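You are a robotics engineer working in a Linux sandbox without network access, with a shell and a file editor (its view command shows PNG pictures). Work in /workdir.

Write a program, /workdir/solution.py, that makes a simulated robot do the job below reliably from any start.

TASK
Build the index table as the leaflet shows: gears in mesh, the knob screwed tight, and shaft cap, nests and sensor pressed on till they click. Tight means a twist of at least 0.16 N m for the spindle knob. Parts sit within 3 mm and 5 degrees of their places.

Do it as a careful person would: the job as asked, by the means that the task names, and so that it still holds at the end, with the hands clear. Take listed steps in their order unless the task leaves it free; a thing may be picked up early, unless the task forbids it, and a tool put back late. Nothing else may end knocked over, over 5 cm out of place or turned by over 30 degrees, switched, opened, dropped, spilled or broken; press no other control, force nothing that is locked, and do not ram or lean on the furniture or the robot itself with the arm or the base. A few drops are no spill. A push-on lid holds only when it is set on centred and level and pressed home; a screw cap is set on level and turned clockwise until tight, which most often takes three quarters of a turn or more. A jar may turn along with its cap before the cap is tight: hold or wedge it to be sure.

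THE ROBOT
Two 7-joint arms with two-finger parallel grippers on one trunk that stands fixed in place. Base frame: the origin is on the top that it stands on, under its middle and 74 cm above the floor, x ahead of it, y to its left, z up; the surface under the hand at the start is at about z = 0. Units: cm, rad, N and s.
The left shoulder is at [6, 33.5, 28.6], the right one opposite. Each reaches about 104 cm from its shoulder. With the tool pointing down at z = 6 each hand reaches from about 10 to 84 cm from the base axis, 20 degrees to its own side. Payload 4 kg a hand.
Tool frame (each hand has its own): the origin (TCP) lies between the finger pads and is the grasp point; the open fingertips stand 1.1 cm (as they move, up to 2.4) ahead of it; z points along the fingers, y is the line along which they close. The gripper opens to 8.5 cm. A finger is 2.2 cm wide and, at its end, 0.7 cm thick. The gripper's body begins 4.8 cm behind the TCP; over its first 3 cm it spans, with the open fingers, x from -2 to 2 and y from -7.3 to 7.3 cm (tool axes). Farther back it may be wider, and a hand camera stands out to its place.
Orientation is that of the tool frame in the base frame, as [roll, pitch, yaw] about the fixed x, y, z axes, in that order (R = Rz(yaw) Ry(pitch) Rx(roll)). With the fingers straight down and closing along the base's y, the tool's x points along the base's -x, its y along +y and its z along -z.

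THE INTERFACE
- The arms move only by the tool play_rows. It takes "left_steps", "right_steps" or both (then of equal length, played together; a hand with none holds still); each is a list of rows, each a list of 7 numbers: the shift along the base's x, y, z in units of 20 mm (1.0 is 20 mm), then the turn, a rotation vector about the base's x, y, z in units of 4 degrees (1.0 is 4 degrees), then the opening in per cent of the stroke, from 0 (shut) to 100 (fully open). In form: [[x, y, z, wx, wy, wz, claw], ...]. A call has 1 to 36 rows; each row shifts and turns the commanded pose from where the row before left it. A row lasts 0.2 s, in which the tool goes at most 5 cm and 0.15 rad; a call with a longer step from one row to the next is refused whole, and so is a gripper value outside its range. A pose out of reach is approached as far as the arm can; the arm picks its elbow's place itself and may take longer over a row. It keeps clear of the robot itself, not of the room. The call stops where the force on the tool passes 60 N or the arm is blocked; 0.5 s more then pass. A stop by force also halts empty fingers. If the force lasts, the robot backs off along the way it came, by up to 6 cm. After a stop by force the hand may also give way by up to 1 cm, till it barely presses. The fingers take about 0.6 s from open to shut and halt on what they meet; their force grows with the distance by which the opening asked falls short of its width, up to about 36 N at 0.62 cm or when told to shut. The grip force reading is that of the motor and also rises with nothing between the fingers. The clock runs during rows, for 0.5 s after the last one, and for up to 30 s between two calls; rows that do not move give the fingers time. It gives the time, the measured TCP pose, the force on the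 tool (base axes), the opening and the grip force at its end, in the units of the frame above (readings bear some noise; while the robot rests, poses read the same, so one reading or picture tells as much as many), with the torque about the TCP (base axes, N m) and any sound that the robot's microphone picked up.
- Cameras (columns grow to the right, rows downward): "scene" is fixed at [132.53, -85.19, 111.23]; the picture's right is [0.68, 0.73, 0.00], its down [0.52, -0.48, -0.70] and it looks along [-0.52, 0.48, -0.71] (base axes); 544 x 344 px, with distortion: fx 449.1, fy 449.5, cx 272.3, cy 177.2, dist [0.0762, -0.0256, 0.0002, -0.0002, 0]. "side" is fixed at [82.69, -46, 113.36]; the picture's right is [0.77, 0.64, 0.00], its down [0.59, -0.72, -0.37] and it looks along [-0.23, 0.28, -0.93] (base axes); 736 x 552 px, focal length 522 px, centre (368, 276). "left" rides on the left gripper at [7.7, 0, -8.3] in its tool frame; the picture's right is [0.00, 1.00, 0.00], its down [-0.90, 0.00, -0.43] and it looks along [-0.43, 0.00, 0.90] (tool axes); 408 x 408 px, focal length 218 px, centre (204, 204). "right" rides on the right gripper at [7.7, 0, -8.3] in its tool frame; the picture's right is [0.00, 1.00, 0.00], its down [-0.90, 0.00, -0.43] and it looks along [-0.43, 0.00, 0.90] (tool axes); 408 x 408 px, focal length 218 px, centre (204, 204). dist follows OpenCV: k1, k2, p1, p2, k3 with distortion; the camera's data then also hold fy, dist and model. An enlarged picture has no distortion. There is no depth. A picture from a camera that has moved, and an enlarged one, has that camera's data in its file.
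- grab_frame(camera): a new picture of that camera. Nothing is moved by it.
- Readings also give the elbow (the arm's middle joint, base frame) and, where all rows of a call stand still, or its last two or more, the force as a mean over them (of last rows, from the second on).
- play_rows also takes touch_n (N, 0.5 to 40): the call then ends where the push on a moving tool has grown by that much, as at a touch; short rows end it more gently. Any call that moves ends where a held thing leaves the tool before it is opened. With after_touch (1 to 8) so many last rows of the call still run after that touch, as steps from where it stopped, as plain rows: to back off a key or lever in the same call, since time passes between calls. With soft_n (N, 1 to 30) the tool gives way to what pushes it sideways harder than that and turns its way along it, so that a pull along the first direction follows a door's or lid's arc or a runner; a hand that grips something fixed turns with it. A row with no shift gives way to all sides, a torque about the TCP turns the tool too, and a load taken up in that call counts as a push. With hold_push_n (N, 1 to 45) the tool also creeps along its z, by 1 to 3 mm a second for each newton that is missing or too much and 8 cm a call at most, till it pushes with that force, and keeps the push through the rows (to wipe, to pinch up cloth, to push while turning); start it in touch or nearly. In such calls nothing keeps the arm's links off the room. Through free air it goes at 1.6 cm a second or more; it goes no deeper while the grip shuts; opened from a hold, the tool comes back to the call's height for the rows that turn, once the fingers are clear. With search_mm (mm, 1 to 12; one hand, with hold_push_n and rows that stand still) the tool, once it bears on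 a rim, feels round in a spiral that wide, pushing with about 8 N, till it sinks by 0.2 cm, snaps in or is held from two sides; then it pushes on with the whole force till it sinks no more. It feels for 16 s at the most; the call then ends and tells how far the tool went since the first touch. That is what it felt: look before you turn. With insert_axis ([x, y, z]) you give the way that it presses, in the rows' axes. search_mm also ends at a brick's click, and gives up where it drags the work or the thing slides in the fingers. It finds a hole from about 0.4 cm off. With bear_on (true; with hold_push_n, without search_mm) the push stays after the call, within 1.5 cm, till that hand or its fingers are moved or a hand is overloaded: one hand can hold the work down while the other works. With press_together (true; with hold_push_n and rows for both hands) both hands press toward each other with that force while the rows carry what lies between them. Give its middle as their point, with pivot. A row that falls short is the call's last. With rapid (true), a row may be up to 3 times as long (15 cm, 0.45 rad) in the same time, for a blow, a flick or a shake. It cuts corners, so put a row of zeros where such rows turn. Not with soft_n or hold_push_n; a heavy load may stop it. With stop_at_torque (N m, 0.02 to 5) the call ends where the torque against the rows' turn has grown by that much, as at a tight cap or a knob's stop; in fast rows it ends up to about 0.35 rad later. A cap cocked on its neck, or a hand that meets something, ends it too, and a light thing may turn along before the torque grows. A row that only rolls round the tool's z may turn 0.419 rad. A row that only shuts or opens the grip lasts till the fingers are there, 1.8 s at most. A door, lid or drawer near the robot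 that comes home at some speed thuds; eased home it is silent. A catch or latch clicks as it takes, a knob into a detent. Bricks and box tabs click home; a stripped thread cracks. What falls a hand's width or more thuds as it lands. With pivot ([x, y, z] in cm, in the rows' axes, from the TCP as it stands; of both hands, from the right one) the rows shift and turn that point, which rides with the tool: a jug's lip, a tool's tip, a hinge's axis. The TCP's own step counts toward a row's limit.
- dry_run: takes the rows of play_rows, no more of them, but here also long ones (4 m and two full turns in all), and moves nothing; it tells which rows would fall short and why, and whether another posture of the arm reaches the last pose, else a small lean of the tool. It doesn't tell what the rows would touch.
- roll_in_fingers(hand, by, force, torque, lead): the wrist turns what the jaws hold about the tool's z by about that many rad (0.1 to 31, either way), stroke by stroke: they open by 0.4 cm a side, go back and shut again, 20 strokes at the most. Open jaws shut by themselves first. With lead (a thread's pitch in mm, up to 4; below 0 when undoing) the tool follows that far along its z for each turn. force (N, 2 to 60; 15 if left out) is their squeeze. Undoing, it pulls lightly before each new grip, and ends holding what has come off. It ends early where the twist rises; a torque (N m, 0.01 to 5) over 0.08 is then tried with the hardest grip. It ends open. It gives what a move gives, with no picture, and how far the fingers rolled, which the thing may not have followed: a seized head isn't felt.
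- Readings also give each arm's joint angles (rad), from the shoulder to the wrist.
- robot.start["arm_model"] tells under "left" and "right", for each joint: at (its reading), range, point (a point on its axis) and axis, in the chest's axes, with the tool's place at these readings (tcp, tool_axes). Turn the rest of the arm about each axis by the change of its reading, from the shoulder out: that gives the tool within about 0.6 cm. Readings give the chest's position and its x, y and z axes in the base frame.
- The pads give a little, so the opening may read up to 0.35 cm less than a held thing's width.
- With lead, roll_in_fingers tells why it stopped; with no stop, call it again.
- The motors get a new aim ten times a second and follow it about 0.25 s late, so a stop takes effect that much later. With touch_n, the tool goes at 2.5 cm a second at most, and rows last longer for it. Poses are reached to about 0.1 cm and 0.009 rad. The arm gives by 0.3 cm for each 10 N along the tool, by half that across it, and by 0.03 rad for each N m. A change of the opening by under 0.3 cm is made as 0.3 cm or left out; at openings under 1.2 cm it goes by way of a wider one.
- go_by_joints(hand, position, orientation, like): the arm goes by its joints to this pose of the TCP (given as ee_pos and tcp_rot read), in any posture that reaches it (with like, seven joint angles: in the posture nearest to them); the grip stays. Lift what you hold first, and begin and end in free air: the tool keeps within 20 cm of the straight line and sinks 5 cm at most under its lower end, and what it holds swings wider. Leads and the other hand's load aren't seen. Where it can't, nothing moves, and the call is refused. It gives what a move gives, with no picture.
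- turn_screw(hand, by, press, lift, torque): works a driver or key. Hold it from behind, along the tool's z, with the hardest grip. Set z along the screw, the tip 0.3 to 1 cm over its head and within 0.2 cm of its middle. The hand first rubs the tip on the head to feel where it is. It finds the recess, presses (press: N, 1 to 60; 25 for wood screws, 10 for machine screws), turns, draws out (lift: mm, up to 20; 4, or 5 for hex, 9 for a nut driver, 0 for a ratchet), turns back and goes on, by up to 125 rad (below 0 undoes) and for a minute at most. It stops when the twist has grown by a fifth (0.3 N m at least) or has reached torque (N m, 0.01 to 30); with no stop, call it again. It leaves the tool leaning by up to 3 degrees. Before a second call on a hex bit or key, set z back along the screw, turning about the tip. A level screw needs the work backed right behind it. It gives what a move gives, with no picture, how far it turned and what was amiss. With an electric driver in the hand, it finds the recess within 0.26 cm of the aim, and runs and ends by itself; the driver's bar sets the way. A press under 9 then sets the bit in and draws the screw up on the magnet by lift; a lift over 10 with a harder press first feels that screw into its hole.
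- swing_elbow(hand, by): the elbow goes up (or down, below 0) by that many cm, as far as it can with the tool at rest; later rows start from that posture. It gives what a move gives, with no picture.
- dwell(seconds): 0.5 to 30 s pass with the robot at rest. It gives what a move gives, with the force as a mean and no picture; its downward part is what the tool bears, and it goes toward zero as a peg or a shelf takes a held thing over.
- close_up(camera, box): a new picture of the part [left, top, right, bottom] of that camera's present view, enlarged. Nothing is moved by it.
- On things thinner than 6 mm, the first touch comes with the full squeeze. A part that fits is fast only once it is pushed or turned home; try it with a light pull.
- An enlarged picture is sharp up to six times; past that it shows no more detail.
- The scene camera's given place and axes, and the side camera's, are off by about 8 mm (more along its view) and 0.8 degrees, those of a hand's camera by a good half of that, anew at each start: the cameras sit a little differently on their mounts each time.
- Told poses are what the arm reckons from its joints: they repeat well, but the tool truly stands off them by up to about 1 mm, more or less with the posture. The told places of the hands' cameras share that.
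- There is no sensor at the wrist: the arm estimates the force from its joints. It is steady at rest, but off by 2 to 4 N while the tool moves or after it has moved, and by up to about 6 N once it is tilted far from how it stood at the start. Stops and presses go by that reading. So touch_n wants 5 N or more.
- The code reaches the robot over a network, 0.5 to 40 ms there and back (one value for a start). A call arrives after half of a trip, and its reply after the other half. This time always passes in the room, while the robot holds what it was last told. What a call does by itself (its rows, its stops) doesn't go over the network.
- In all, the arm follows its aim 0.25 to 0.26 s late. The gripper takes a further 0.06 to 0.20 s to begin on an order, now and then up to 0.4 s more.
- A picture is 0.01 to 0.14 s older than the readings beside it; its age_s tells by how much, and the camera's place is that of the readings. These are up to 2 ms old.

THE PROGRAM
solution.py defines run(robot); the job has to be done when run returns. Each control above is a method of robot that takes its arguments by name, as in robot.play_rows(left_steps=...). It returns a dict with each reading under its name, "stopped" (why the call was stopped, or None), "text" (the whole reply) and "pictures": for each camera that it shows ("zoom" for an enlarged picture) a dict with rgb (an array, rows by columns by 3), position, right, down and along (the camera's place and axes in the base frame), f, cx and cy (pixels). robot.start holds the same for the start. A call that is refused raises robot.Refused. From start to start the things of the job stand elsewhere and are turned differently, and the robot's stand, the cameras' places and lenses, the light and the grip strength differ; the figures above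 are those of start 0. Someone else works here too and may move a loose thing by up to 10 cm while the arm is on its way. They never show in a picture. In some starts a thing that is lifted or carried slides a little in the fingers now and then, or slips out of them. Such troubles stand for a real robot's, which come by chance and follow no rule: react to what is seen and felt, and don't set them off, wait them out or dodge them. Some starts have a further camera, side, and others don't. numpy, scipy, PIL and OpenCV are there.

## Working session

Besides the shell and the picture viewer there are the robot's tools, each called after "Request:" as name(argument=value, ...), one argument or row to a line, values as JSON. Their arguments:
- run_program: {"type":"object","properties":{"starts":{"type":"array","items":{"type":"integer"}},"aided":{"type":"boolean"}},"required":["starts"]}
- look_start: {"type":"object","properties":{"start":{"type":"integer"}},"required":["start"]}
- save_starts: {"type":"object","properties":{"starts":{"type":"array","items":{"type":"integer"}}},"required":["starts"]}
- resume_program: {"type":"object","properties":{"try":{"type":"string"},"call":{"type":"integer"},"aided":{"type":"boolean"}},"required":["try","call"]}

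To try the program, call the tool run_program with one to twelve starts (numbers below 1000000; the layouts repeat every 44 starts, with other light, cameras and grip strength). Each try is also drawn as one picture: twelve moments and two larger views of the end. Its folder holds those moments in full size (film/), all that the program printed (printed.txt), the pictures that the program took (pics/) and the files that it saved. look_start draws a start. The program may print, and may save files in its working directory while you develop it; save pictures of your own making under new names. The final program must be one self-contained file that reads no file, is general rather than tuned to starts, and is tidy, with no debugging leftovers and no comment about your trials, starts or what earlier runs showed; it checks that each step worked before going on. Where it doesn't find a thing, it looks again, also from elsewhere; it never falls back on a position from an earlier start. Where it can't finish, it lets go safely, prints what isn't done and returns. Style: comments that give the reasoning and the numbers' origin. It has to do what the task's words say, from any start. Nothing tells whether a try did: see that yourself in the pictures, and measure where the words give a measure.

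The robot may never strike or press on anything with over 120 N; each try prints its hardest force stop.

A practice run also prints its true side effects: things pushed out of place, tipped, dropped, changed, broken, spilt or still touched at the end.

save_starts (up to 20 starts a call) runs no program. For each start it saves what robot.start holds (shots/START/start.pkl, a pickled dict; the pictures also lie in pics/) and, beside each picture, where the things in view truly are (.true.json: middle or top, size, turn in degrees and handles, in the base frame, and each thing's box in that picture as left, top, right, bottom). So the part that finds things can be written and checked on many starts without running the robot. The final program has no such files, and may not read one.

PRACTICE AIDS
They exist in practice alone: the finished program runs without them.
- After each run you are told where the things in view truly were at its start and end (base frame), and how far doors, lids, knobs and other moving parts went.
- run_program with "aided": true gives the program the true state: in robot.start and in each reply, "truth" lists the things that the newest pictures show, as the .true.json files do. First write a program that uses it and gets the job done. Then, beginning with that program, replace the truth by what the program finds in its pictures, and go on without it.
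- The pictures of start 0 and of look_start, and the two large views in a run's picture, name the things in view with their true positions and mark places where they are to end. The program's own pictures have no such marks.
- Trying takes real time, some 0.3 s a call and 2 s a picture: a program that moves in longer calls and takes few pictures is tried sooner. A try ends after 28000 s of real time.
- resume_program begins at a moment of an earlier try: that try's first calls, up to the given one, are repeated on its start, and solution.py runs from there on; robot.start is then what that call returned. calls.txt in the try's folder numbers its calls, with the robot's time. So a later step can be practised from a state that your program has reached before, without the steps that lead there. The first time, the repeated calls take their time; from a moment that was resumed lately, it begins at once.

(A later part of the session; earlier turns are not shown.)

```bash
cd /workdir; cat src/30_body.py src/40_arm.py
```

```text
# ---------------------------------------------------------------- the robot's shape and reach

CAMERA = Pose(np.array([7.7, 0.0, -8.3]), np.array([[0, 1, 0], [-0.9026, 0, -0.4304], [-0.4304, 0, 0.9026]]).T)
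FULL_GAP = 8.5

# The trunk as balls (x, y, z, radius): its foot, the clamp on it and the pole that leans back.
TRUNK = np.array([(0, 0, 2, 5.6), (0, 0, 7, 5.2), *((x, 0, 11, 3.8) for x in (4, 0, -4, -8)),
                  *((-0.29 * (z - 12), 0, z, 3.2) for z in range(14, 90, 4))], float)

# The arm as (link, height with the arm stretched upright, radius); the joints' housings are the thick spots.
ARM_BALLS = np.array([(0, 3, 5.2), (0, 8, 5.2), (0, 13, 5.0), (0, 18, 5.2), (0, 23, 6.2), (0, 28.6, 7.4),
                      (1, 35, 6.8), (1, 42, 5.8), (2, 49.6, 5.2), (2, 57, 5.8), (2, 64, 6.8), (2, 70.7, 7.6),
                      (3, 77, 6.6), (3, 84, 5.2), (4, 91.5, 4.6), (4, 97, 5.4), (4, 102.1, 6.4),
                      (5, 107, 5.4), (5, 112, 4.2), (6, 116.5, 4.2), (6, 121, 4.2), (6, 124.5, 3.9)])
COLUMN, FOREARM, WRIST = 7, 14, 17      # where these begin among the balls; the column all but stands still


def tip_ahead(gap):
    """How far the fingertips stand ahead of the TCP: they swing on links 5.7 long, from 1.1 ahead
    when open to 2.4 when shut."""
    return 1.1 + 0.93 * (np.sqrt(5.7 ** 2 - (gap / 2 - 0.5) ** 2) - 4.3)


def hand_balls(gap):
    """The hand in the tool's frame: the wrist's module, the camera and the fingers' links, which
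    are the first twelve, then the pads."""
    tip, half = tip_ahead(gap), gap / 2
    balls = [(5.6, y, -15.3, 2.3) for y in (-3, 0, 3)] + [(8.6, 0, -9.8, 2.4)]
    for side in (1, -1):
        balls += [(0, side * 3.6, -7.5, 2.5), (0, side * (3.2 + 0.5 * half), tip - 7.4, 2.1),
                  (0, side * (2.0 + 0.8 * half), tip - 5.4, 2.0), (0, side * (half + 1.3), tip - 3.6, 1.6)]
    for side, x in grid((1, -1), (-0.7, 0, 0.7)):
        balls += [(x, side * (half + 0.9), tip - back, 0.8) for back in (2.4, 1.5)]
        balls += [(x, side * (half + 0.4), tip - 0.45, 0.45)]
    return np.array(balls)


class Chain:
    """An arm's kinematics, from the told model turned back to all joints at 0."""

    def __init__(self, start, side):
        model = start["arm_model"][side]
        chest = Pose(np.array(start["chest position"], float), np.array(start["chest axes"], float).T)
        self.axis = np.array(model["axis"]) @ chest.axes.T
        self.axis /= norm(self.axis)[:, None]
        self.point, self.limits = chest(model["point"]), np.array(model["range"])
        turns, shifts = (part[0] for part in self.links(-np.array([model["at"]])))
        self.axis = np.einsum("kij,kj->ki", turns, self.axis)
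        self.point = np.einsum("kij,kj->ki", turns, self.point) + shifts
        self.tool = Pose(shifts[6], turns[6]) * chest * Pose(np.array(model["tcp"]), np.array(model["tool_axes"]).T)
        self.shoulder = np.r_[self.point[0, :2], self.point[1, 2]]

    def links(self, joints):
        turn, shift, turns, shifts = np.eye(3)[None], np.zeros((1, 3)), [], []
        for axis, point, angle in zip(self.axis, self.point, joints.T):
            own = spin(axis, angle)
            shift = shift + np.einsum("nij,nj->ni", turn, point - own @ point)
            turn = turn @ own
            turns.append(turn)
            shifts.append(shift)
        return np.stack(turns, 1), np.stack(shifts, 1)

    def forward(self, joints):
        turns, shifts = self.links(np.atleast_2d(joints))
        return turns[:, 6] @ self.tool.at + shifts[:, 6], turns[:, 6] @ self.tool.axes

    def inverse(self, places, axes):
        """Joints for tool poses, and which poses are in reach. The third joint is kept at 0, so
        the elbow stands straight above the line from shoulder to wrist: clear of things on the
        bench and of the walls. A closed form, then Newton steps for the links' small offsets."""
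        places, axes = np.broadcast_arrays(np.reshape(places, (-1, 3, 1)), np.reshape(axes, (-1, 3, 3)))
        places = places[..., 0]
        upper, fore = np.diff(self.point[[1, 3, 5], 2])
        wrist = places - (self.tool.at[2] - self.point[5, 2]) * axes[:, :, 2] - self.shoulder
        q = np.zeros((len(wrist), 7))
        bend = ((wrist ** 2).sum(1) - upper ** 2 - fore ** 2) / (2 * upper * fore)
        q[:, 0] = np.arctan2(wrist[:, 1], wrist[:, 0])
        q[:, 3] = np.arccos(np.clip(bend, -1, 0.99))
        q[:, 1] = (np.arctan2(norm(wrist[:, :2]), wrist[:, 2])
                   - np.arctan2(fore * np.sin(q[:, 3]), upper + fore * np.cos(q[:, 3])))
        rest = (spin(UP, q[:, 0]) @ spin((0, 1, 0), q[:, 1] + q[:, 3])).transpose(0, 2, 1) @ axes @ self.tool.axes.T
        way = np.where(rest[:, 0, 2] >= 0, 1, -1)
        q[:, 4] = np.arctan2(way * rest[:, 1, 2], way * rest[:, 0, 2])
        q[:, 5] = way * np.arccos(np.clip(rest[:, 2, 2], -1, 1))
        q[:, 6] = np.arctan2(way * rest[:, 2, 1], -way * rest[:, 2, 0])
        q *= np.sign(self.axis[:, 1] + self.axis[:, 2])
        for _ in range(4):
            turns, shifts = self.links(q)
            tip = turns[:, 6] @ self.tool.at + shifts[:, 6]
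            left = axes @ (turns[:, 6] @ self.tool.axes).transpose(0, 2, 1)
            error = np.c_[places - tip, 15 * (left - left.transpose(0, 2, 1))[:, (2, 0, 1), (1, 2, 0)]]
            about = np.einsum("nkij,kj->nki", turns, self.axis)
            through = np.einsum("nkij,kj->nki", turns, self.point) + shifts
            effect = np.concatenate([np.cross(about, tip[:, None] - through), 30 * about], 2)
            effect[:, 2] = 0
            step = effect @ np.linalg.solve(effect.transpose(0, 2, 1) @ effect + 0.5 * np.eye(6), error[..., None])
            q += np.clip(step[..., 0], -0.3, 0.3)
        # A nearly straight elbow or wrist makes small tool moves into large joint moves.
        usable = (self.slack(q) > 0.08) & (q[:, 3] > 0.3) & ((np.abs(q[:, 5]) > 0.2) | (np.abs(q[:, 4]) < 0.5))
        return q, (norm(error) < 0.1) & usable

    def slack(self, joints):
        return np.minimum(joints - self.limits[:, 0], self.limits[:, 1] - joints).min(-1)

    def balls(self, joints, in_tool):
        """Balls round the arm, and those given in the tool's frame, for each set of joints."""
        turns, shifts = self.links(np.atleast_2d(joints))
        link = np.r_[ARM_BALLS[:, 0].astype(int), np.full(len(in_tool), 6)]
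        upright = np.vstack([self.point[0] * (1, 1, 0) + ARM_BALLS[:, 1:2] * UP, self.tool(in_tool[:, :3])])
        centres = np.einsum("nkij,kj->nki", turns[:, link], upright) + shifts[:, link]
        radii = np.broadcast_to(np.r_[ARM_BALLS[:, 2], in_tool[:, 3]], centres.shape[:2])
        return np.dstack([centres, radii])


# ---------------------------------------------------------------- the bench and the arms

TALLEST = 5.2       # no loose part, seen or not, is taller
HOVER = 9.0         # the hand travels at least so far above where it takes a part
HAND_ROOM, LINK_ROOM = 2.5, 0.8     # kept free on the way; the balls round the links are generous already
SWIVEL = 2.3        # with the last joint turned further, the arm swings its elbow out to spare it


class Bench:
    """What stands where."""

    def __init__(self, plate, leaflet):
        self.plate, self.leaflet, self.loose, self.built = plate, leaflet, [], []

    def solids(self):
        return [placed_solid(s, self.plate) for s in PLATE_SOLIDS + WALLS] + [placed_solid(LEAFLET_SOLID, self.leaflet)]

    def distance(self, points, gripped=None):
        """From the points to the nearest thing on the bench, or to a wall. What of a gripped part
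        and of the post in it fits between the fingers doesn't count."""
        posts = [(*self.plate((x, y, 0))[:2], radius, top) for x, y, radius, top in PLATE_POSTS]
        posts = np.array(posts + [post for part in self.loose + self.built for post in part.posts()])
        if gripped:
            wide = posts[:, 2] > gripped.kind.width / 2 + 0.15
            posts = posts[(wide & (gripped.pose.tilt < 0.2)) | (norm(posts[:, :2] - gripped.middle[:2]) > 0.5)]
        aside = norm(points[..., None, :2] - posts[:, :2]) - posts[:, 2]
        above = points[..., 2:] - posts[:, 3]
        nearest = np.hypot(np.maximum(aside, 0), np.maximum(above, 0)).min(-1)
        for solid in self.solids():
            nearest = np.minimum(nearest, (points @ solid[:, :3].T - solid[:, 3]).max(-1))
        return nearest

    def inset(self, points):
        """How far the points lie inside the bench's outline."""
        local = self.plate.inverse()(points)[..., :2]
        return np.minimum(local - BENCH_LOW, BENCH_HIGH - local).min(-1)


def between(balls, others):
    """The least distance of each ball from the other balls."""
    centres = balls[..., :3]
    squared = (centres ** 2).sum(-1)[..., None] - 2 * centres @ others[:, :3].T + (others[:, :3] ** 2).sum(-1)
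    return (np.sqrt(np.maximum(squared, 0)) - balls[..., 3:] - others[:, 3]).min(-1)


class Link:
    """The robot's controls, and the newest readings that they gave."""

    def __init__(self, robot):
        self.robot, self.now = robot, robot.start

    def call(self, control, **arguments):
        self.now = {**self.now, **getattr(self.robot, control)(**arguments)}
        return self.now


class Arm:
    def __init__(self, link, side):
        self.link, self.side, self.chain = link, side, Chain(link.now, side)
        self.bench = self.other = None
        self.aim, self.opening = self.pose, FULL_GAP        # as last ordered
        self.held = None                # a part, with its pose in the tool's frame
        self.mount = np.zeros(6)        # the correction of the camera's told place
        self.plate = None               # the plate as this arm measured it
        self.bench_tint = self.rest = None

    def reading(self, name):
        return np.array(self.link.now[f"{self.side}_{name}"], float)

    @property
    def pose(self):
        return Pose(self.reading("ee_pos"), Rotation.from_euler("xyz", self.reading("tcp_rot")).as_matrix())

    @property
    def joints(self):
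        return self.reading("joint angles")

    @property
    def gap(self):
        return float(self.reading("finger_gap"))

    def holds(self):
        """The pads give by up to 0.35, so a held part reads that much narrower at most."""
        return -0.6 < self.gap - self.held.kind.width < 0.4

    def in_tool(self):
        return np.vstack([hand_balls(self.gap)] + ([self.held.balls()] if self.held else []))

    def balls(self):
        return self.chain.balls(self.joints, self.in_tool())[0]

    def balls_at_rest(self):
        if self.rest is None:
            return self.balls()[:COLUMN]
        return self.chain.balls(self.chain.inverse(self.rest.at, self.rest.axes)[0], hand_balls(FULL_GAP)[:12])[0]

    # -------- what is in reach

    def clearance(self, joints, in_tool, floor, gripped=None, other=None):
        """For each set of joints the least room round the hand, and that round the arm's links.
        Unless its balls are given, the other arm is taken to be at rest."""
        others, rooms = np.vstack([TRUNK, self.other.balls_at_rest() if other is None else other]), []
        for batch in np.array_split(joints, len(joints) // 100 + 1):
            balls = self.chain.balls(batch, in_tool)
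            room = np.minimum(self.bench.distance(balls[..., :3], gripped), balls[..., 2] - floor) - balls[..., 3]
            room = np.minimum(room, between(balls, others) - 1.5)
            room[:, FOREARM:] = np.minimum(room[:, FOREARM:], between(balls[:, FOREARM:], balls[0, :COLUMN - 1]) - 1)
            rooms.append(np.c_[room[:, WRIST:].min(1), room[:, COLUMN:WRIST].min(1)])
        return np.vstack(rooms)

    def rate(self, places, axes, gaps, rise, gripped=None):
        """How good it is to work at each of these tool poses, coming from rise above, with the
        fingers at any of the gaps: the room, less a cost for strained joints; -inf if it can't."""
        places, axes = np.broadcast_arrays(np.reshape(places, (-1, 3, 1)), np.reshape(axes, (-1, 3, 3)))
        worth, live = np.full(len(places), -np.inf), np.arange(len(places))
        hand = np.vstack([hand_balls(gap) for gap in gaps])
        room, strain = np.full(len(places), 2.0), np.zeros(len(places))
        for lift in np.unique([0, rise / 3, 2 * rise / 3, rise]):
            joints, fine = self.chain.inverse(places[live, :, 0] + lift * UP, axes[live])
            fine &= np.abs(joints[:, 6]) < SWIVEL
            live, joints = live[fine], joints[fine]
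            if len(live):
                # The fingertips may go down to the bench; all else keeps off it.
                free = self.clearance(joints, hand, -2.0, gripped)
                low = (self.chain.balls(joints, hand_balls(gaps[-1])[:12]) @ (0, 0, 1, -1))[:, COLUMN:].min(1)
                room[live] = np.minimum(room[live], free[:, 0])
                tight = np.maximum(0.7 - joints[:, 3], 0) + np.maximum(0.4 - self.chain.slack(joints), 0)
                strain[live] = np.maximum(strain[live], 3 * tight + 0.1 * joints[:, 6] ** 2)
                live = live[(free > (0.1, LINK_ROOM)).all(1) & (low > 0.3)]
            if not len(live):
                return worth
        worth[live] = (room - strain)[live]
        return worth

    # -------- moving

    def play(self, poses, **options):
        """One row to each pose; gives why the move was stopped, if it was. Rows count from the
        ordered pose, so that is kept track of; where the tool gave way or stopped, it is read."""
        rows, last = [], self.aim
        for pose in poses:
            turn = Rotation.from_matrix(pose.axes @ last.axes.T).as_rotvec()
            rows.append([*map(float, (pose.at - last.at) / 2), *map(float, np.degrees(turn) / 4),
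                         float(100 * self.opening / FULL_GAP)])
            last = pose
        stopped = self.link.call("play_rows", **{f"{self.side}_steps": rows}, **options)["stopped"]
        self.aim = self.pose if stopped or "hold_push_n" in options else last
        return stopped

    def line(self, goal, step=3.0, **options):
        shift, turn = goal.at - self.aim.at, Rotation.from_matrix(goal.axes @ self.aim.axes.T).as_rotvec()
        count = min(int(max(norm(shift) / step, norm(turn) / 0.13)) + 1, 36)
        return self.play([self.aim.moved(shift * k / count, turn * k / count) for k in range(1, count + 1)], **options)

    def set_gap(self, gap):
        self.opening = min(gap, FULL_GAP)
        self.play([self.aim])

    def sweep(self, a, b):
        """Postures along the straight way between two, so close that no ball can skip a thing."""
        return np.linspace(a, b, int(np.abs(b - a) @ (25, 25, 15, 20, 10, 10, 4)) + 2)

    def route(self, goal):
        """Postures that lead to the goal with room all round: straight, or else the quickest way
        through one or two random postures."""
        ends, random = np.array([self.joints, goal]), np.random.default_rng(0)
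        room = partial(self.clearance, in_tool=self.in_tool(), floor=TALLEST, other=self.other.balls())
        margin = np.minimum((HAND_ROOM, LINK_ROOM), room(ends).min(0) - 0.3)
        for count, scatter in ((0, 0), (150, 0.25), (200, 0.5), (400, 0.9)):
            nodes = ends[0] + np.clip(random.uniform(-0.5, 1.5, (count, 1)), 0, 1) * (goal - ends[0])
            nodes += scatter * random.normal(size=(count, 7)) * (0.8, 0.7, 0, 0.8, 0.3, 0.6, 0.3)
            nodes = nodes[(self.chain.slack(nodes) > 0.2) & (nodes[:, 3] > 0.5) & (np.abs(nodes[:, 6]) < SWIVEL)]
            nodes = np.vstack([ends, nodes * (1, 1, 0, 1, 1, 1, 1)])
            nodes = nodes[(room(nodes) > margin).all(1)]

            @lru_cache(None)
            def free(a, b):
                return a == b or (room(self.sweep(nodes[a], nodes[b])) > margin).all()

            # A leg takes as long as its widest joint move, and starting and stopping as 0.4 more.
            moves = np.abs(nodes[:, None] - nodes)
            cost = moves.max(-1) + 0.2 * moves.sum(-1) + 0.4 * moves.any(-1)
            order = np.argsort(cost[0][:, None] + cost + cost[1], axis=None)
            for first, second in zip(*np.unravel_index(order, cost.shape)):
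                if free(0, first) and free(second, 1) and free(first, second):
                    return nodes[[k for k in dict.fromkeys((first, second, 1)) if k]]
                if free.cache_info().currsize > 300:
                    break
        raise Trouble(f"the {self.side} arm finds no free way")

    def swing(self, joints, splits=2):
        """Straight to a posture. The robot refuses a wide arc, but takes it in halves."""
        place, axes = (values[0] for values in self.chain.forward(joints))
        try:
            stopped = self.link.call("go_by_joints", hand=self.side, position=place.tolist(), like=joints.tolist(),
                                     orientation=Rotation.from_matrix(axes).as_euler("xyz").tolist())["stopped"]
        except self.link.robot.Refused as refusal:
            if not splits:
                raise Trouble(f"the {self.side} arm can't go there: {refusal}")
            self.swing((self.joints + joints) / 2, splits - 1)
            return self.swing(joints, splits - 1)
        self.aim = self.pose
        if stopped:
            raise Trouble(f"the {self.side} arm was stopped on its way: {stopped}")

    def travel(self, goal):
        """To a tool pose in free air. It goes by joints, since rows let the elbow wander."""
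        joints, fine = self.chain.inverse(goal.at, goal.axes)
        if not fine[0]:
            raise Trouble(f"the {self.side} arm can't reach there")
        for posture in self.route(joints[0]):
            self.swing(posture)

    def choose_rest(self):
        """Folded up beside its own column, where it is least in the other arm's way."""
        headings, heights = grid(span(2.6, 0.2), (24, 38, 46)).T
        places = self.chain.shoulder * (1, 1, 0) + np.c_[30 * np.cos(headings), 30 * np.sin(headings), heights]
        axes = fingers_down(headings + np.pi)
        joints, fine = self.chain.inverse(places, axes)
        lack = np.maximum((HAND_ROOM + 1, LINK_ROOM) - self.clearance(joints, hand_balls(FULL_GAP), TALLEST), 0)
        outward = np.sign(self.chain.shoulder[1]) * 1.2
        best = np.argmin(np.where(fine, np.abs(headings - outward) + 0.01 * heights + 10 * lack.sum(1), np.inf))
        self.rest = Pose(places[best], axes[best])

    def park(self):
        if norm(self.pose.at - self.rest.at) > 2:
            self.travel(self.rest)

    # -------- looking

    def camera(self, pose=None):
        return (pose or self.pose) * CAMERA

    def view(self, picture):
        hidden = [TRUNK + (0, 0, 0, 1), self.other.balls() + (0, 0, 0, 1),
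                  self.chain.balls(self.joints, hand_balls(self.gap))[0]]
        return View(picture, self.mount, np.vstack(hidden), self.bench.solids(), self.bench_tint)

    def look(self):
        return self.view(self.link.call("grab_frame", camera=self.side)["pictures"][self.side])

    def zoom(self, point, radius):
        """An enlarged picture of what lies within the radius of a point."""
        wide = self.link.robot.start["pictures"][self.side]
        size, local = len(wide["rgb"]), self.camera().inverse()(point)
        depth = max(local[2], 1.0)
        half = np.clip(wide["f"] * radius / depth, size / 12, size / 2)     # sharp up to six times
        middle = np.clip(local[:2] / depth * wide["f"] + (wide["cx"], wide["cy"]), half, size - half)
        corners = [int(round(value)) for value in (*(middle - half), *(middle + half))]
        return self.view(self.link.call("close_up", camera=self.side, box=corners)["pictures"]["zoom"])
```

```bash
cd /workdir; cat src/50_look.py src/60_job.py
```

```text
# ---------------------------------------------------------------- measuring and searching

SURE = 0.6      # the share of a wire on edges from which a fit is believed


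def calibration_stands(arm):
    """Three poses over the spindle, as far turned from each other as can be, and one a step aside."""
    plate = arm.bench.plate
    toward = (arm.chain.shoulder - plate.at) * (1, 1, 0)
    toward /= norm(toward)
    headings = np.arctan2(toward[1], toward[0]) + span(2.2, 0.1)
    stands = []
    for back in (0, 4, 8, 12, 16):
        place = plate.at + back * toward + 18 * UP
        free = headings[arm.rate(place, fingers_down(headings), [FULL_GAP], 0) > -1]
        if len(free) and np.ptp(free) > 2:
            stands = [Pose(place, fingers_down(heading)) for heading in free[[0, len(free) // 2, -1]]]
            break
    if not stands:
        raise Trouble(f"the {arm.side} hand can't get over the plate")
    stands.sort(key=lambda pose: arm.chain.inverse(pose.at, pose.axes)[0][0, 6] * -arm.joints[6])
    steps = 9 * ring(1, 0)[:, 0] + 4 * UP
    worth = arm.rate(stands[-1].at + steps, stands[-1].axes, [FULL_GAP], 0) + 0.02 * steps @ stands[-1].axes[:, 0]
    return stands + [stands[-1].moved(steps[worth.argmax()])]


def calibrate(arm):
    """Measures the plate and the camera's mount together. Turning the hand about its own axis
    moves the mount's error round the plate, which stays."""
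    plate = arm.bench.plate
    sightings = []

    def misfit(values):
        errors = []
        for view, points, pixels in sightings:
            view.mount(values[:6])
            errors.append((view.pixel(arm.bench.plate.moved(values[6:9], values[9:])(points)) - pixels).ravel())
        # A camera sits within about 0.4 and 0.008 of its told place, the bench within 0.1 of level 0.
        return np.r_[np.concatenate(errors), 2 * values / (0.4, 0.4, 0.4, 0.008, 0.008, 0.008, 3, 3, 0.05, 0.002, 0.002, 0.1)]

    def sight(view, wire, pose):
        placed = placed_wire(wire, pose)
        if view.support(placed)[0] > SURE:
            shown = view.shown(placed)
            sightings.append((view, wire[shown, 0], view.pixel(placed[shown, 0])))
            return True
        return False

    good = 0
    for stand in calibration_stands(arm):
        arm.travel(stand)
        view = arm.zoom(plate((1.5, 0, PLATE_TOP)), 15)
        view.solids = []        # the plate's rough place must not hide its true edges
        pose = view.search(PLATE_WIRE, plate, 3.0, 0.25, span(0.08, 0.01))
        pose = refine([view], PLATE_WIRE, pose, (0.5, 0.5, 0.5, 0.02, 0.02, 0.03), (8, 5, 3, 2))
        if not sight(view, PLATE_WIRE, pose):
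            continue
        view = arm.zoom(pose(SPINDLE_TOP * UP), 2.5)
        wire = np.vstack([SPINDLE_WIRE, flanks(0.595, 8.0, 10.3, pose.inverse()(view.pose.at))])
        pose = view.search(wire, pose, 0.4, 0.02)
        good += sight(view, wire, refine([view], wire, pose, (0.1, 0.1, *[FIXED] * 4)))
        fit = least_squares(misfit, np.zeros(12), x_scale="jac")
        arm.mount, plate = fit.x[:6], arm.bench.plate.moved(fit.x[6:9], fit.x[9:])
    if good < 3:
        raise Trouble(f"the {arm.side} camera doesn't make out the plate")
    arm.plate = plate
    return fit


def open_bench(view, bench):
    """The pixels in which bare bench or a new part is to be expected."""
    known = [part.balls() for part in bench.loose + bench.built]
    spindle = [[*bench.plate((0, 0, z)), 1.0] for z in range(3, 13)]
    solids = [solid + (0, 0, 0, 0.5) for solid in bench.solids()]
    pixels = grid(*map(np.arange, view.size[::-1]))[:, ::-1]
    on_bench = bench.inset(view.ground(pixels, 0)).reshape(view.size[::-1]) > 1
    return on_bench & view.open_pixels(0, np.vstack([view.balls, spindle, *known]) + (0, 0, 0, 0.35), solids)


def blobs(view, clear):
    """Coloured patches among the clear pixels, the widest first: colour, pixel, width in cm."""
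    found, block = [], np.ones((3, 3))
    for colour in dict.fromkeys(kind.colour for kind in KINDS):
        # Closing joins up a ring's glints, opening drops the fringes along other things' edges.
        mask = cv2.morphologyEx((view.coloured(colour) & clear).astype(np.uint8), cv2.MORPH_CLOSE, block)
        _, _, stats, centres = cv2.connectedComponentsWithStats(cv2.morphologyEx(mask, cv2.MORPH_OPEN, block))
        for (left, top, wide, high, area), centre in zip(stats[1:], centres[1:]):
            scale = view.scale(view.ground(centre, 1.0))
            if area > max(0.8 * scale ** 2, 0.2 * max(wide, high) ** 2):    # the cap covers 2.5 square cm
                found.append((colour, np.array([left + wide / 2, top + high / 2]) - 0.5, max(wide, high) / scale))
    return sorted(found, key=lambda blob: -blob[2])


def identify(arm, view, colour, pixel, width):
    """The part that a blob of a wide picture shows, from an enlarged one; None if none fits."""
    kinds = [kind for kind in KINDS if kind.colour == colour and 0.9 * kind.radius < width < 4 * kind.radius + 3]
    if not kinds:
        return None
    close = arm.zoom(view.ground(pixel, 1.0), 1.2 * max(kind.radius + kind.height / 2 for kind in kinds) + 1)
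    best, part = SURE, None
    for kind in kinds:
        spot = view.ground(pixel, 0.8 * kind.body[0][1])
        pose, score = match_part(close, kind, Pose.flat(*spot[:2]), 1.0 + 0.3 * kind.radius)
        if score > best and shows_colour(close, kind, pose):
            best, part = score, Part(kind, pose)
    return part


def take_stock(arm):
    """Brings the list of loose parts up to date with a wide picture, which it gives back."""
    view, bench = arm.look(), arm.bench
    clear = open_bench(view, bench)
    if clear.mean() > 0.05:
        view.balance(clear)
        arm.bench_tint = view.bench_tint
    for part in list(bench.loose):
        radius, top = part.kind.body[0]
        face = part.pose(ring(0.65 * radius, top)[:, 0])
        if view.sees(face).all() and view.sample(view.coloured("bench"), face).mean() > 0.7:
            bench.loose.remove(part)
    for colour, pixel, width in blobs(view, open_bench(view, bench)):
        spot = view.ground(pixel, 1.0)
        if any(norm((spot - part.pose.at)[:2]) < part.kind.radius for part in bench.loose):
            continue
        part = identify(arm, view, colour, pixel, width)
        if part:
            bench.loose = [p for p in bench.loose if norm(p.pose.at - part.pose.at) > p.kind.radius] + [part]
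    return view


def visible(camera, points, balls, solids):
    """Which points a hand camera shows well: off the picture's rim, near and not too flat."""
    local, rays = camera.inverse()(points), points - camera.at
    good = (np.abs(local[:, :2]).max(1) < 0.85 * local[:, 2]) & (norm(rays) < 62) & (-rays[:, 2] > 0.6 * norm(rays))
    good[good] = in_sight(camera.at, points[good], balls, solids)
    return good


def best_lookout(arm, cells, worth, random):
    """Among random poses the one from which the arm's camera shows the most of the cells' worth."""
    count, bench = 250, arm.bench
    target = cells[random.choice(len(cells), count, p=worth / worth.sum())]
    places = target + random.normal(size=(count, 3)) * (14, 14, 0) + random.uniform(20, 40, (count, 1)) * UP
    toward = arm.chain.shoulder - places
    headings = np.arctan2(toward[:, 1], toward[:, 0]) + random.uniform(-1.5, 1.5, count)
    axes = fingers_down(headings, random.uniform(-0.9, 0.3, count))
    joints, fine = arm.chain.inverse(places, axes)
    fine &= (arm.clearance(joints, arm.in_tool(), TALLEST) > (HAND_ROOM + 1, LINK_ROOM)).all(1)
    fine &= np.abs(joints[:, 6]) < SWIVEL
    fixed, solids, best = np.vstack([TRUNK, arm.other.balls_at_rest()]), bench.solids(), (0.0, None)
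    for k in np.flatnonzero(fine):
        pose = Pose(places[k], axes[k])
        balls = np.vstack([fixed, arm.chain.balls(joints[k], hand_balls(arm.gap))[0]]) + (0, 0, 0, 1)
        gain = worth[visible(arm.camera(pose), cells, balls, solids)].sum()
        gain /= 4 + np.abs(joints[k] - arm.joints).max()
        if gain > best[0]:
            best = (gain, pose)
    return best


# ---------------------------------------------------------------- the job

OPEN_BY, LET_GO = 1.6, 1.2      # the gap beyond a part's width to take it and to let it go
CARRY = SPINDLE_TOP + 4.5       # the height of a part's foot, or of the fingertips, over the plate
BEARING_DROP = 2.0              # the palm would meet the spindle, so the bearing slides the last bit
LEANS = (0.0, -0.3, 0.3, -0.55, 0.55, -0.8, 0.8, -0.95, -1.1)


class Changed(Trouble):
    """Things stand otherwise than planned; the hand is clear and empty."""


def grasps(part, leans=(0.0,), count=None):
    """Tool poses that take an upright part low on its side, for headings all round. On the small
    gear these put two teeth on each pad. A leaning pad, 2.2 wide, takes it by its lowest corner."""
    kind = part.kind
    count = count or (SMALL_TEETH if kind is SMALL_GEAR else 24)
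    headings, leans = grid(part.pose.yaw + 2 * np.pi * np.arange(count) / count, leans).T
    axes, dip = fingers_down(headings, leans), 1.1 * np.sin(leans)
    tips = part.pose.at + np.c_[dip * np.cos(headings), dip * np.sin(headings), kind.floor + 0.25 + np.abs(dip)]
    return tips - tip_ahead(kind.width) * axes[:, :, 2], axes, leans


class Job:
    def __init__(self, robot):
        self.link = Link(robot)
        self.arms = left, right = [Arm(self.link, side) for side in ("left", "right")]
        left.other, right.other = right, left
        self.random = np.random.default_rng(0)
        self.bench = self.active = None
        self.turn = 0.0         # of the large gear and the disc, from the plate's axes

    def use(self, arm):
        """Only one arm works at a time; the other waits out of its way."""
        if arm is not self.active:
            arm.other.park()
            self.active = arm
        return arm

    def find_bench(self):
        balls = np.vstack([TRUNK] + [arm.balls() for arm in self.arms])
        views = {name: View(picture, balls=balls + (0, 0, 0, 0.4 if name in ("left", "right") else 1.0))
                 for name, picture in self.link.now["pictures"].items()}
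        plate, _ = find_plate(views.values())
        leaflet, _ = find_leaflet(list(views.values()), plate)
        self.bench = Bench(plate, leaflet)
        for arm in self.arms:
            arm.bench = self.bench
        for arm in self.arms:
            arm.choose_rest()

    def calibrate(self):
        for arm in sorted(self.arms, key=lambda arm: norm(arm.pose.at - self.bench.plate.at)):
            calibrate(self.use(arm))
            self.bench.plate = Pose.flat(*arm.plate.at[:2], 0, arm.plate.yaw)

    def search(self, enough):
        """Looks over the bench, place by place, till enough has been found."""
        plate = self.bench.plate
        cells = plate(grid(*(np.arange(low + 2, high, 3.0) for low, high in zip(BENCH_LOW, BENCH_HIGH)), [1.0]))
        cells = cells[self.bench.distance(cells) > 1]
        worth = np.exp(-(norm(cells - plate.at) / 45) ** 2)       # parts lie within reach of the work
        arm = self.active
        for _ in range(14):
            view = take_stock(arm)
            if enough():
                return True
            # A cell counts as seen if a part on it would show whole; a second look is still worth a little.
            around = [visible(view.pose, cells + step, view.balls, view.solids) for step in ring(2.0, 0)[::12, 0]]
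            worth[np.all(around, 0)] *= 0.03
            choices = [(*best_lookout(each, cells, worth, self.random), each) for each in self.arms]
            _, pose, arm = max(choices, key=lambda choice: choice[0] * (1.5 if choice[2] is self.active else 1))
            if pose is None:
                break
            self.use(arm).travel(pose)
        return False

    def missing(self):
        known = [part.kind for part in self.bench.loose + self.bench.built]
        return [kind.name for kind in KINDS if known.count(kind) < kind.count]

    # -------- choosing

    def seat_ratings(self, arm, seat):
        """For each way to hold the part, how well this arm can set it on so."""
        part = Part(seat.kind, (arm.plate or self.bench.plate) * seat.pose)
        places, axes, _ = grasps(part)
        drop = BEARING_DROP * (seat.kind is BEARING)
        rise = CARRY - seat.pose.at[2] - drop
        return arm.rate(places + drop * UP, axes, [seat.kind.width, seat.kind.width + LET_GO], rise, part)

    def direct_plan(self, seat, ratings):
        """The best arm, part, grasp and way to hold it at the seat, with the fingers straight down."""
        best, kind = (-np.inf, None), seat.kind
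        for arm, at_seat in ratings.items():
            for part in (part for part in self.bench.loose if part.kind is kind):
                places, axes, _ = grasps(part)
                taking = arm.rate(places, axes, [kind.width + OPEN_BY, kind.width], HOVER, part)
                turns = 2 * np.pi * np.arange(len(axes)) / len(axes)
                fits = np.abs(wrap(turns[:, None] - turns, kind.period or turns[1])) < 0.01
                worth = np.where(fits, taking[:, None] + at_seat, -np.inf) + (arm is self.active)
                i, j = np.unravel_index(worth.argmax(), worth.shape)
                if worth[i, j] > best[0]:
                    best = (worth[i, j], (arm, part, Pose(places[i], axes[i]), Pose(np.zeros(3), spin(UP, turns[j] - turns[i]))))
        return best[1]

    def free_spot(self, arm, kind, lean, takers):
        """A tool pose that puts the part down, with this lean, where one of the takers can take it
        straight from above: near the hand, with room for the fingers all round."""
        bench = self.bench
        spots = bench.plate(grid(*(np.arange(low, high, 4.0) for low, high in zip(BENCH_LOW, BENCH_HIGH)), [0.0]))
        room = np.minimum(bench.distance(spots), bench.inset(spots)) - kind.radius
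        feet = np.array([np.zeros(2)] + [each.chain.shoulder[:2] for each in self.arms])
        away = norm(spots[:, None, :2] - feet)
        reach = away[:, [1 + self.arms.index(taker) for taker in takers]]
        usable = (room > 3) & (away.min(1) > 12 + kind.radius) & ((reach > 28) & (reach < 64)).any(1)
        cost = 0.03 * norm(spots - arm.pose.at) + 0.02 * norm(spots - bench.plate.at) - 0.4 * np.minimum(room, 7)
        for k in sorted(np.flatnonzero(usable), key=cost.__getitem__)[:120]:
            part = Part(kind, Pose(spots[k]))
            places, axes, _ = grasps(part, [lean], 12)
            worth = arm.rate(places, axes, [kind.width, kind.width + OPEN_BY], HOVER)
            if worth.max() > 0 and any(taker.rate(*grasps(part, count=6)[:2], [kind.width + OPEN_BY], HOVER).max() > 0
                                       for taker in takers):
                return Pose(places[worth.argmax()], axes[worth.argmax()])
        return None

    def moving_plan(self, kind, takers):
        """An arm, part, grasp and free spot that bring a part of this kind within the takers' reach,
        or else within the easy reach of the arm itself."""
        options = []
        for arm in self.arms:
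            for part in (part for part in self.bench.loose if part.kind is kind):
                for lean in LEANS:
                    places, axes, _ = grasps(part, [lean])
                    worth = arm.rate(places, axes, [kind.width + OPEN_BY, kind.width], HOVER, part)
                    if worth.max() > -np.inf:
                        grasp = Pose(places[worth.argmax()], axes[worth.argmax()])
                        options.append((worth.max() - 1.5 * abs(lean), arm, part, grasp, lean))
        options.sort(key=lambda option: -option[0])
        for own in (False, True):
            for _, arm, part, grasp, lean in options[:8]:
                spot = self.free_spot(arm, kind, lean, [arm] if own else takers)
                if spot:
                    return arm, part, grasp, spot
        raise Trouble(f"no arm can take the {kind.name}")

    # -------- handling

    def take(self, arm, part, grasp):
        """Looks at the part once more from above it, since it may have been moved, and picks it up."""
        kind, held = part.kind, grasp.inverse() * part.pose
        self.use(arm).set_gap(kind.width + OPEN_BY)
        arm.travel(grasp.moved(HOVER * UP))
        take_stock(arm)
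        view = arm.zoom(part.middle, kind.radius + kind.height / 2 + 1)
        pose, score = match_part(view, kind, part.pose, 0.8)
        if score < SURE or not shows_colour(view, kind, pose) or part not in self.bench.loose:
            self.bench.loose = [other for other in self.bench.loose if other is not part]
            take_stock(arm)
            raise Changed(f"the {kind.name} isn't where it was")
        turned = wrap(pose.yaw - part.pose.yaw, kind.period) if kind.period else 0.0
        part.pose = Pose.flat(*pose.at[:2], 0, part.pose.yaw + turned)
        grasp = part.pose * held.inverse()
        if abs(turned) > 0.1 or arm.rate(grasp.at, grasp.axes, [kind.width + OPEN_BY], HOVER, part)[0] == -np.inf:
            raise Changed(f"the {kind.name} has to be taken another way")
        if arm.line(grasp.moved((kind.height + 1) * UP)) or arm.line(grasp, 0.5, touch_n=10):
            raise Trouble(f"the fingers met something at the {kind.name}")
        arm.set_gap(0)
        self.bench.loose.remove(part)
        arm.held = Part(kind, arm.pose.inverse() * part.pose)
        arm.held.pose.at[1] = 0         # the fingers centre it
        if not arm.holds() or arm.line(arm.aim.moved(HOVER * UP), 2.0) or not arm.holds():
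            raise Trouble(f"the {kind.name} didn't stay in the fingers")

    def let_go(self, arm, height):
        """Opens the fingers a little and draws the hand straight up till they are at this height."""
        kind, arm.held = arm.held.kind, None
        arm.set_gap(kind.width + LET_GO)
        if arm.line(arm.aim.moved((height - arm.aim(tip_ahead(arm.gap) * UP)[2]) * UP), 2.0):
            raise Trouble(f"the hand caught on the {kind.name}")

    def put_down(self, arm, spot):
        arm.travel(spot.moved(HOVER * UP))
        if not arm.line(spot.moved(2 * UP), 2.0):
            arm.line(spot.moved(-0.25 * UP), 0.3, touch_n=6)
        if not arm.holds():
            raise Trouble(f"the {arm.held.kind.name} slipped out")
        pose = arm.pose * arm.held.pose
        self.bench.loose.append(Part(arm.held.kind, Pose.flat(*pose.at[:2], 0, pose.yaw)))
        self.let_go(arm, HOVER + 1)

    def check_hold(self, arm):
        """Measures how the part sits in the fingers: it may have slid or tipped on the way."""
        kind, tool, held = arm.held.kind, arm.pose, arm.held.pose
        view = arm.zoom(tool(arm.held.middle), kind.radius + kind.height / 2 + 0.5)
        found = tool.inverse() * view.search(kind.wire, tool * held, 0.8, 0.05, axes=tool.axes.T[::2])
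        spread = (0.2, 0.05, 0.1, 0.005, 0.05, 0.1 if kind.period else FIXED)
        change = fit_edges([view], lambda v, _: placed_wire(kind.wire, tool * found.moved(v[:3], v[3:])), spread)
        found = found.moved(change[:3], change[3:])
        if view.support(placed_wire(kind.wire, tool * found))[0] < SURE:
            raise Trouble(f"the {kind.name} sits askew in the fingers")
        arm.held.pose = found

    def inspect(self, arm, seat):
        """The part's pose on its post, in the plate's frame; None if it isn't there."""
        kind, guess = seat.kind, arm.plate * seat.pose
        view = arm.zoom(Part(kind, guess).middle, kind.radius + kind.height / 2 + 0.7)
        turns = span(0.06, 0.01) if kind.period else (0.0,)
        pose = view.search(kind.wire, guess, 0.6, 0.05, turns, np.array([UP, 0 * UP]))
        pose = refine([view], kind.wire, pose, (0.02, 0.02, 0.3, FIXED, FIXED, 0.05 if kind.period else FIXED))
        if view.support(placed_wire(kind.wire, pose))[0] < SURE:
            return None
        return arm.plate.inverse() * pose

    def set_on(self, arm, seat, way):
        kind, goal = seat.kind, arm.plate * seat.pose * way

        def tool(height):
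            return goal.moved((height - seat.pose.at[2]) * UP) * arm.held.pose.inverse()

        def above_seat():
            return (arm.plate.inverse() * arm.pose * arm.held.pose).at[2] - seat.pose.at[2]

        arm.travel(tool(CARRY))
        if arm.line(tool(seat.post_top + 1.2), 2.0):
            raise Trouble(f"the {kind.name} met something on the way down")
        self.check_hold(arm)
        arm.line(tool(seat.post_top + 0.5), 0.5)
        lowest = seat.pose.at[2] + (BEARING_DROP if kind is BEARING else -0.3)
        stopped = arm.line(tool(lowest), 0.25, touch_n=7)
        log("   down", stopped, "above %.2f" % above_seat(), arm.reading("wrist_force"), "gap", arm.gap)
        if kind in (CAP, NEST, SENSOR):
            arm.play([arm.aim] * 8, hold_push_n=28)
            log("   press above %.2f" % above_seat(), arm.reading("wrist_force"), "gap", arm.gap)
        elif kind is KNOB:
            for _ in range(3):
                r = self.link.call("roll_in_fingers", hand=arm.side, by=20, force=30, torque=0.25, lead=1.25)
                log("   roll above %.2f" % above_seat(), arm.reading("wrist_force"), arm.reading("ft_torque"), "gap", arm.gap)
                if r["stopped"] or above_seat() < 0:
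                    break
            arm.aim = arm.pose
        elif above_seat() > 0.25 + BEARING_DROP * (kind is BEARING):
            arm.play([arm.aim] * 3, hold_push_n=10, search_mm=3)
            log("   search above %.2f" % above_seat(), arm.reading("wrist_force"), "gap", arm.gap)
        self.let_go(arm, CARRY)
        pose = self.inspect(arm, seat)
        log("   inspect", pose and (pose.at - seat.pose.at, np.degrees(pose.yaw).round(1)))
        if pose and kind in (LARGE_GEAR, DISC):
            self.turn = pose.yaw
        self.bench.built.append(Part(kind, self.bench.plate * seat.pose))

    def fit(self, seat):
        kind = seat.kind
        if not any(part.kind is kind for part in self.bench.loose):
            if not self.search(lambda: any(part.kind is kind for part in self.bench.loose)):
                raise Trouble(f"the {kind.name} can't be found")
        ratings = {arm: self.seat_ratings(arm, seat) for arm in self.arms if arm.plate}
        ratings = {arm: worth for arm, worth in ratings.items() if worth.max() > -np.inf}
        if not ratings:
            raise Trouble(f"no arm reaches the place of the {kind.name}")
        plan = self.direct_plan(seat, ratings)
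        if not plan:
            arm, part, grasp, spot = self.moving_plan(kind, list(ratings))
            self.take(arm, part, grasp)
            self.put_down(arm, spot)
            raise Changed(f"the {kind.name} was brought nearer")
        arm, part, grasp, way = plan
        self.take(arm, part, grasp)
        self.set_on(arm, seat, way)

    def seats(self):
        """The leaflet's steps. Each part rests on the one before; gear and disc may stand turned."""
        yield Seat(BEARING, Pose.flat(0, 0, PLATE_TOP), SPINDLE_TOP)
        yield Seat(LARGE_GEAR, Pose.flat(0, 0, 4.0), SPINDLE_TOP)
        yield Seat(SMALL_GEAR, Pose.flat(*SHAFT, 3.8, -self.turn * LARGE_TEETH / SMALL_TEETH), SHAFT_TOP)
        yield Seat(CAP, Pose.flat(*SHAFT, 5.3), SHAFT_TOP)
        yield Seat(DISC, Pose.flat(0, 0, 7.1, self.turn), SPINDLE_TOP)
        yield Seat(COLLAR, Pose.flat(0, 0, 9.4), SPINDLE_TOP)
        yield Seat(KNOB, Pose.flat(0, 0, 10.45), SPINDLE_TOP)
        for peg in PEGS:
            yield Seat(NEST, Pose.flat(0, 0, 0, self.turn) * Pose.flat(*peg, 7.9), 8.65)
        yield Seat(SENSOR, Pose.flat(*STUD, 3.5), STUD_TOP)

    def recover(self):
        arm = self.active
        arm.line(arm.aim.moved(max(CARRY + 3 - arm.pose.at[2], 0) * UP), 2.0)
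        if arm.held and arm.holds():
            self.put_down(arm, self.free_spot(arm, arm.held.kind, 0.0, [arm]))
        arm.held = None
        arm.set_gap(FULL_GAP)

    def build(self):
        self.find_bench()
        self.calibrate()
        self.search(lambda: not self.missing())
        for seat in self.seats():
            for _ in range(6):
                try:
                    log("STEP", seat.kind.name, "t", self.link.now["time"])
                    self.fit(seat)
                    break
                except Changed as trouble:
                    log("  CHANGED", trouble)
                except Trouble as trouble:
                    log("  TROUBLE", trouble)
                    self.recover()
            else:
                print("not done:", seat.kind.name)
                break
        self.active.park()


def run(robot):
    Job(robot).build()
```

```bash
cd /workdir; cat dev/wrap.py dev/replay.py dev/fake.py dev/truth.py dev/tile.py
```

```text
# ======== dev wrapper
import time, pickle, os, resource, sys
np.set_printoptions(precision=2, suppress=True, linewidth=200)
_n = [0]
_REPLAY = os.environ.get('REPLAY')
_log = sys.stdout if _REPLAY else open('dev.txt', 'w')
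def log(*a): print(*a, file=_log, flush=True)
class Rec:
    def __init__(s, robot):
        s.r = robot; s.start = robot.start; s.Refused = robot.Refused
        s.f = None if _REPLAY else open('log.pkl', 'wb'); s.dump('start', {}, robot.start)
    def dump(s, name, k, r):
        if not s.f: return
        if isinstance(r, dict):
            r = dict(r); r['pictures'] = {c: {**p, 'rgb': cv2.imencode('.png', np.asarray(p['rgb']))[1]} for c, p in (r.get('pictures') or {}).items()}
        pickle.dump((name, k, r), s.f); s.f.flush()
    def __getattr__(s, name):
        def f(**k):
            try: r = getattr(s.r, name)(**k)
            except s.Refused as e:
                s.dump(name, k, str(e)); log('   REFUSED', name, e); raise
            _n[0] += 1; s.dump(name, k, r)
            extra = [l for l in r['text'].split('\n') if not l.startswith(('time', 'left_', 'right_', 'chest', 'left joints', 'right joints', 'truth'))] if name not in ('close_up', 'grab_frame') else []
            if extra: log('   #%d t=%.1f %s' % (_n[0], r['time'], name), {a: b for a, b in k.items() if 'steps' not in a and a not in ('like', 'position', 'orientation')}, ' | '.join(extra)[:400])
            return r
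        return f
_support = View.support
_k = [0]
def _draw(self, wire):
    out = _support(self, wire)
    if os.environ.get('DRAW'):
        im = cv2.resize((255 * (self.rgb[:, :, ::-1] / 255.) ** .7).astype(np.uint8), None, fx=1.0, fy=1.0)
        for u in self.pixel(wire[self.shown(wire), 0]):
            cv2.circle(im, (int(u[0] * 16), int(u[1] * 16)), 12, (255, 0, 255), -1, cv2.LINE_AA, 4)
        cv2.putText(im, '%.2f' % out[0], (3, 400), 0, 0.5, (0, 255, 255), 1)
        _k[0] += 1; cv2.imwrite('%s/f%03d_%03d.png' % (os.environ['DRAW'], _n[0], _k[0]), im)
    return out
View.support = _draw
_identify = identify
def identify(arm, view, colour, pixel, width):
    p = _identify(arm, view, colour, pixel, width)
    log('  blob #%d' % _n[0], colour, view.ground(pixel, 1.0)[:2], 'w %.1f' % width, '->', p and (p.kind.name, p.pose.at[:2], round(np.degrees(p.pose.yaw), 1)))
    return p
_check = Job.check_hold
def _check_hold(self, arm):
    h = arm.held.pose; _check(self, arm); f = arm.held.pose
    log('   hold #%d' % _n[0], arm.side, f.at - h.at, Rotation.from_matrix(f.axes @ h.axes.T).as_rotvec() * 57.3, 'gap', arm.gap)
Job.check_hold = _check_hold
_run = run
def run(robot):
    t = time.time()
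    try: _run(Rec(robot))
    finally: print('real %.0f cpu %.0f rss %d' % (time.time() - t, time.process_time(), resource.getrusage(0).ru_maxrss / 1024))
"""replay.py RUNDIR : runs the current solution.py against a recorded try (pictures drawn to dev/draw)."""
import sys,os,pickle,cv2,runpy,shutil,numpy as np
def records(d):
    out=[]
    with open(d+'/log.pkl','rb') as f:
        while True:
            try: out.append(pickle.load(f))
            except EOFError: return out
def decode(r):
    r=dict(r); r['pictures']={c:{**p,'rgb':cv2.imdecode(p['rgb'],1)} for c,p in r['pictures'].items()}; return r
class End(BaseException): pass
class Robot:
    class Refused(Exception): pass
    def __init__(s,d): s.log=records(d); s.start=decode(s.log[0][2]); s.i=0
    def __getattr__(s,name):
        def f(**k):
            s.i+=1
            if s.i>=len(s.log): raise End('end of log')
            n,a,r=s.log[s.i]
            if n!=name: raise End(f'diverged at {s.i}: {name} instead of {n}')
            if isinstance(r,str): raise s.Refused(r)
            return decode(r)
        return f
if __name__=='__main__':
    os.environ['REPLAY']='1'
    if 'NODRAW' not in os.environ:
        os.environ['DRAW']='/workdir/dev/draw'; shutil.rmtree('/workdir/dev/draw',True); os.makedirs('/workdir/dev/draw')
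    try: runpy.run_path(sys.argv[2] if len(sys.argv)>2 else '/workdir/solution.py')['run'](Robot(sys.argv[1]))
    except End as e: print(e)
"""Kinematic stand-in: planning only, vision replaced by the truth."""
import sys,pickle,time,numpy as np,core
from core import *
from truth import truth
plates=pickle.load(open('/workdir/dev/plates.pkl','rb'))
np.set_printoptions(precision=1,suppress=True)
notes=[]; core.log=lambda *a: notes.append(' '.join(map(str,a))) if a[0].strip() in('CHANGED','TROUBLE') else None
class Fake:
    class Refused(Exception): pass
    def __init__(s,n):
        s.start=pickle.load(open(f'/workdir/shots/{n}/start.pkl','rb')); s.now=dict(s.start); s.ch={h:Chain(s.start,h) for h in('left','right')}; s.legs=0
    def set(s,h,q):
        p,R=s.ch[h].forward(q); s.now.update({h+'_ee_pos':p[0],h+'_tcp_rot':Rotation.from_matrix(R[0]).as_euler('xyz'),h+'_joint angles':q,'stopped':None}); return s.now
    def go_by_joints(s,hand,position,orientation,like):
        s.now['time']+=1+np.abs(np.array(like)-s.now[hand+'_joint angles']).max()/.42; s.legs+=1; return s.set(hand,np.array(like))
    def play_rows(s,**k):
        h='left' if 'left_steps' in k else 'right'; P=Pose(np.array(s.now[h+'_ee_pos']),Rotation.from_euler('xyz',s.now[h+'_tcp_rot']).as_matrix())
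        for r in k[h+'_steps']:
            assert norm(np.array(r[:3]))*2<=5; P=P.moved(np.array(r[:3])*2,np.radians(r[3:6])*4)
        a=s.job.arms[h=='right']; s.now[h+'_finger_gap']=r[6]*.085 or s.width; s.now['time']+=.5+.2*len(k[h+'_steps']); s.now['stopped']=None
        if norm(P.at-s.now[h+'_ee_pos'])<1e-6: return s.now
        q,ok=s.ch[h].inverse(P.at,P.axes)
        if not ok[0]: notes.append('line out of reach')
        return s.set(h,q[0])
    def roll_in_fingers(s,**k): return {**s.now,'stopped':'x'}
class V:
    def __getattr__(s,n): return lambda *a,**k: None
def one(n):
    r=Fake(n); job=r.job=Job(r); T=truth(n); notes.clear()
    lf=[x for x in T if x['name']=='leaflet'][0]
    yaw=np.round(plates[n][1]/(np.pi/4))*np.pi/4; at=plates[n][0]+(0,.6,0)*np.array(yaw==0)
    core.find_plate=lambda v:(Pose.flat(*at[:2],0,yaw),1); core.find_leaflet=lambda v,p:(Pose.flat(*lf['centre'][:2],0,np.radians(lf['yaw'])),1)
    def cal(arm):
        for p in core.calibration_stands(arm): arm.travel(p)
        arm.plate=arm.bench.plate
    core.calibrate=cal
    def search(e):
        job.bench.loose=[Part(k,Pose.flat(*x['centre'][:2],0,np.radians(x['yaw']))) for x in T for k in KINDS if k.name in x['name']]; return True
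    job.search=search; core.take_stock=lambda a:None; Arm.zoom=lambda *a:V(); core.shows_colour=lambda *a:True
    def mp(v,k,g,h): r.width=k.width; return g,1
    core.match_part=mp; job.check_hold=lambda a:None; job.inspect=lambda a,s:s.pose
    t=time.process_time()
    try: job.build()
    except Trouble as e: notes.append('FATAL '+str(e))
    print(n,len(job.bench.built),'sim %.0f legs %d cpu %.0f'%(r.now['time'],r.legs,time.process_time()-t),'moved',sum('nearer' in x for x in notes),sorted(set(x for x in notes if 'nearer' not in x)),flush=True)
for n in sys.argv[1:]: one(int(n))
import json,glob,pickle,numpy as np
def truth(s):
    out=[]
    for c in ['side','scene','right','left']:
        try: t=json.load(open(f'/workdir/shots/{s}/pics/000_{c}.true.json'))['things']
        except FileNotFoundError: continue
        for x in t:
            if not any(x['name']==o['name'] and np.allclose(x['centre'],o['centre']) for o in out): out.append(x)
    return out
if __name__=='__main__':
    for s in range(44):
        t=truth(s)
        d=pickle.load(open(f'/workdir/shots/{s}/start.pkl','rb'))
        print(s,len(t),list(d['pictures']),d['pictures']['scene']['position'],d['pictures'].get('side',{}).get('position'),d['left_ee_pos'],d['right_ee_pos'])
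        print('    ','; '.join(f"{x['name'].split()[-1] if 'gear' not in x['name'] else x['name'][:5]} {x['centre'][0]:.0f},{x['centre'][1]:.0f}"+(f" T{x['tilt']}" if x['tilt'] else '')+(f" y{x['yaw']}" if x['name']=='leaflet' else '') for x in t))
import cv2,numpy as np,sys
n=int(sys.argv[1]); fs=sys.argv[2:]
ims=[]
for f in fs:
    im=cv2.imread(f)
    if im is None: continue
    cv2.putText(im,f.split('/')[-1][:-4],(3,14),0,0.45,(255,255,255),1)
    ims.append(im)
H=max(i.shape[0] for i in ims);W=max(i.shape[1] for i in ims)
rows=(len(ims)+n-1)//n
o=np.zeros((H*rows,W*n,3),np.uint8)
for k,i in enumerate(ims): o[k//n*H:k//n*H+i.shape[0],k%n*W:k%n*W+i.shape[1]]=i
cv2.imwrite('/workdir/dev/a.png',o)
```

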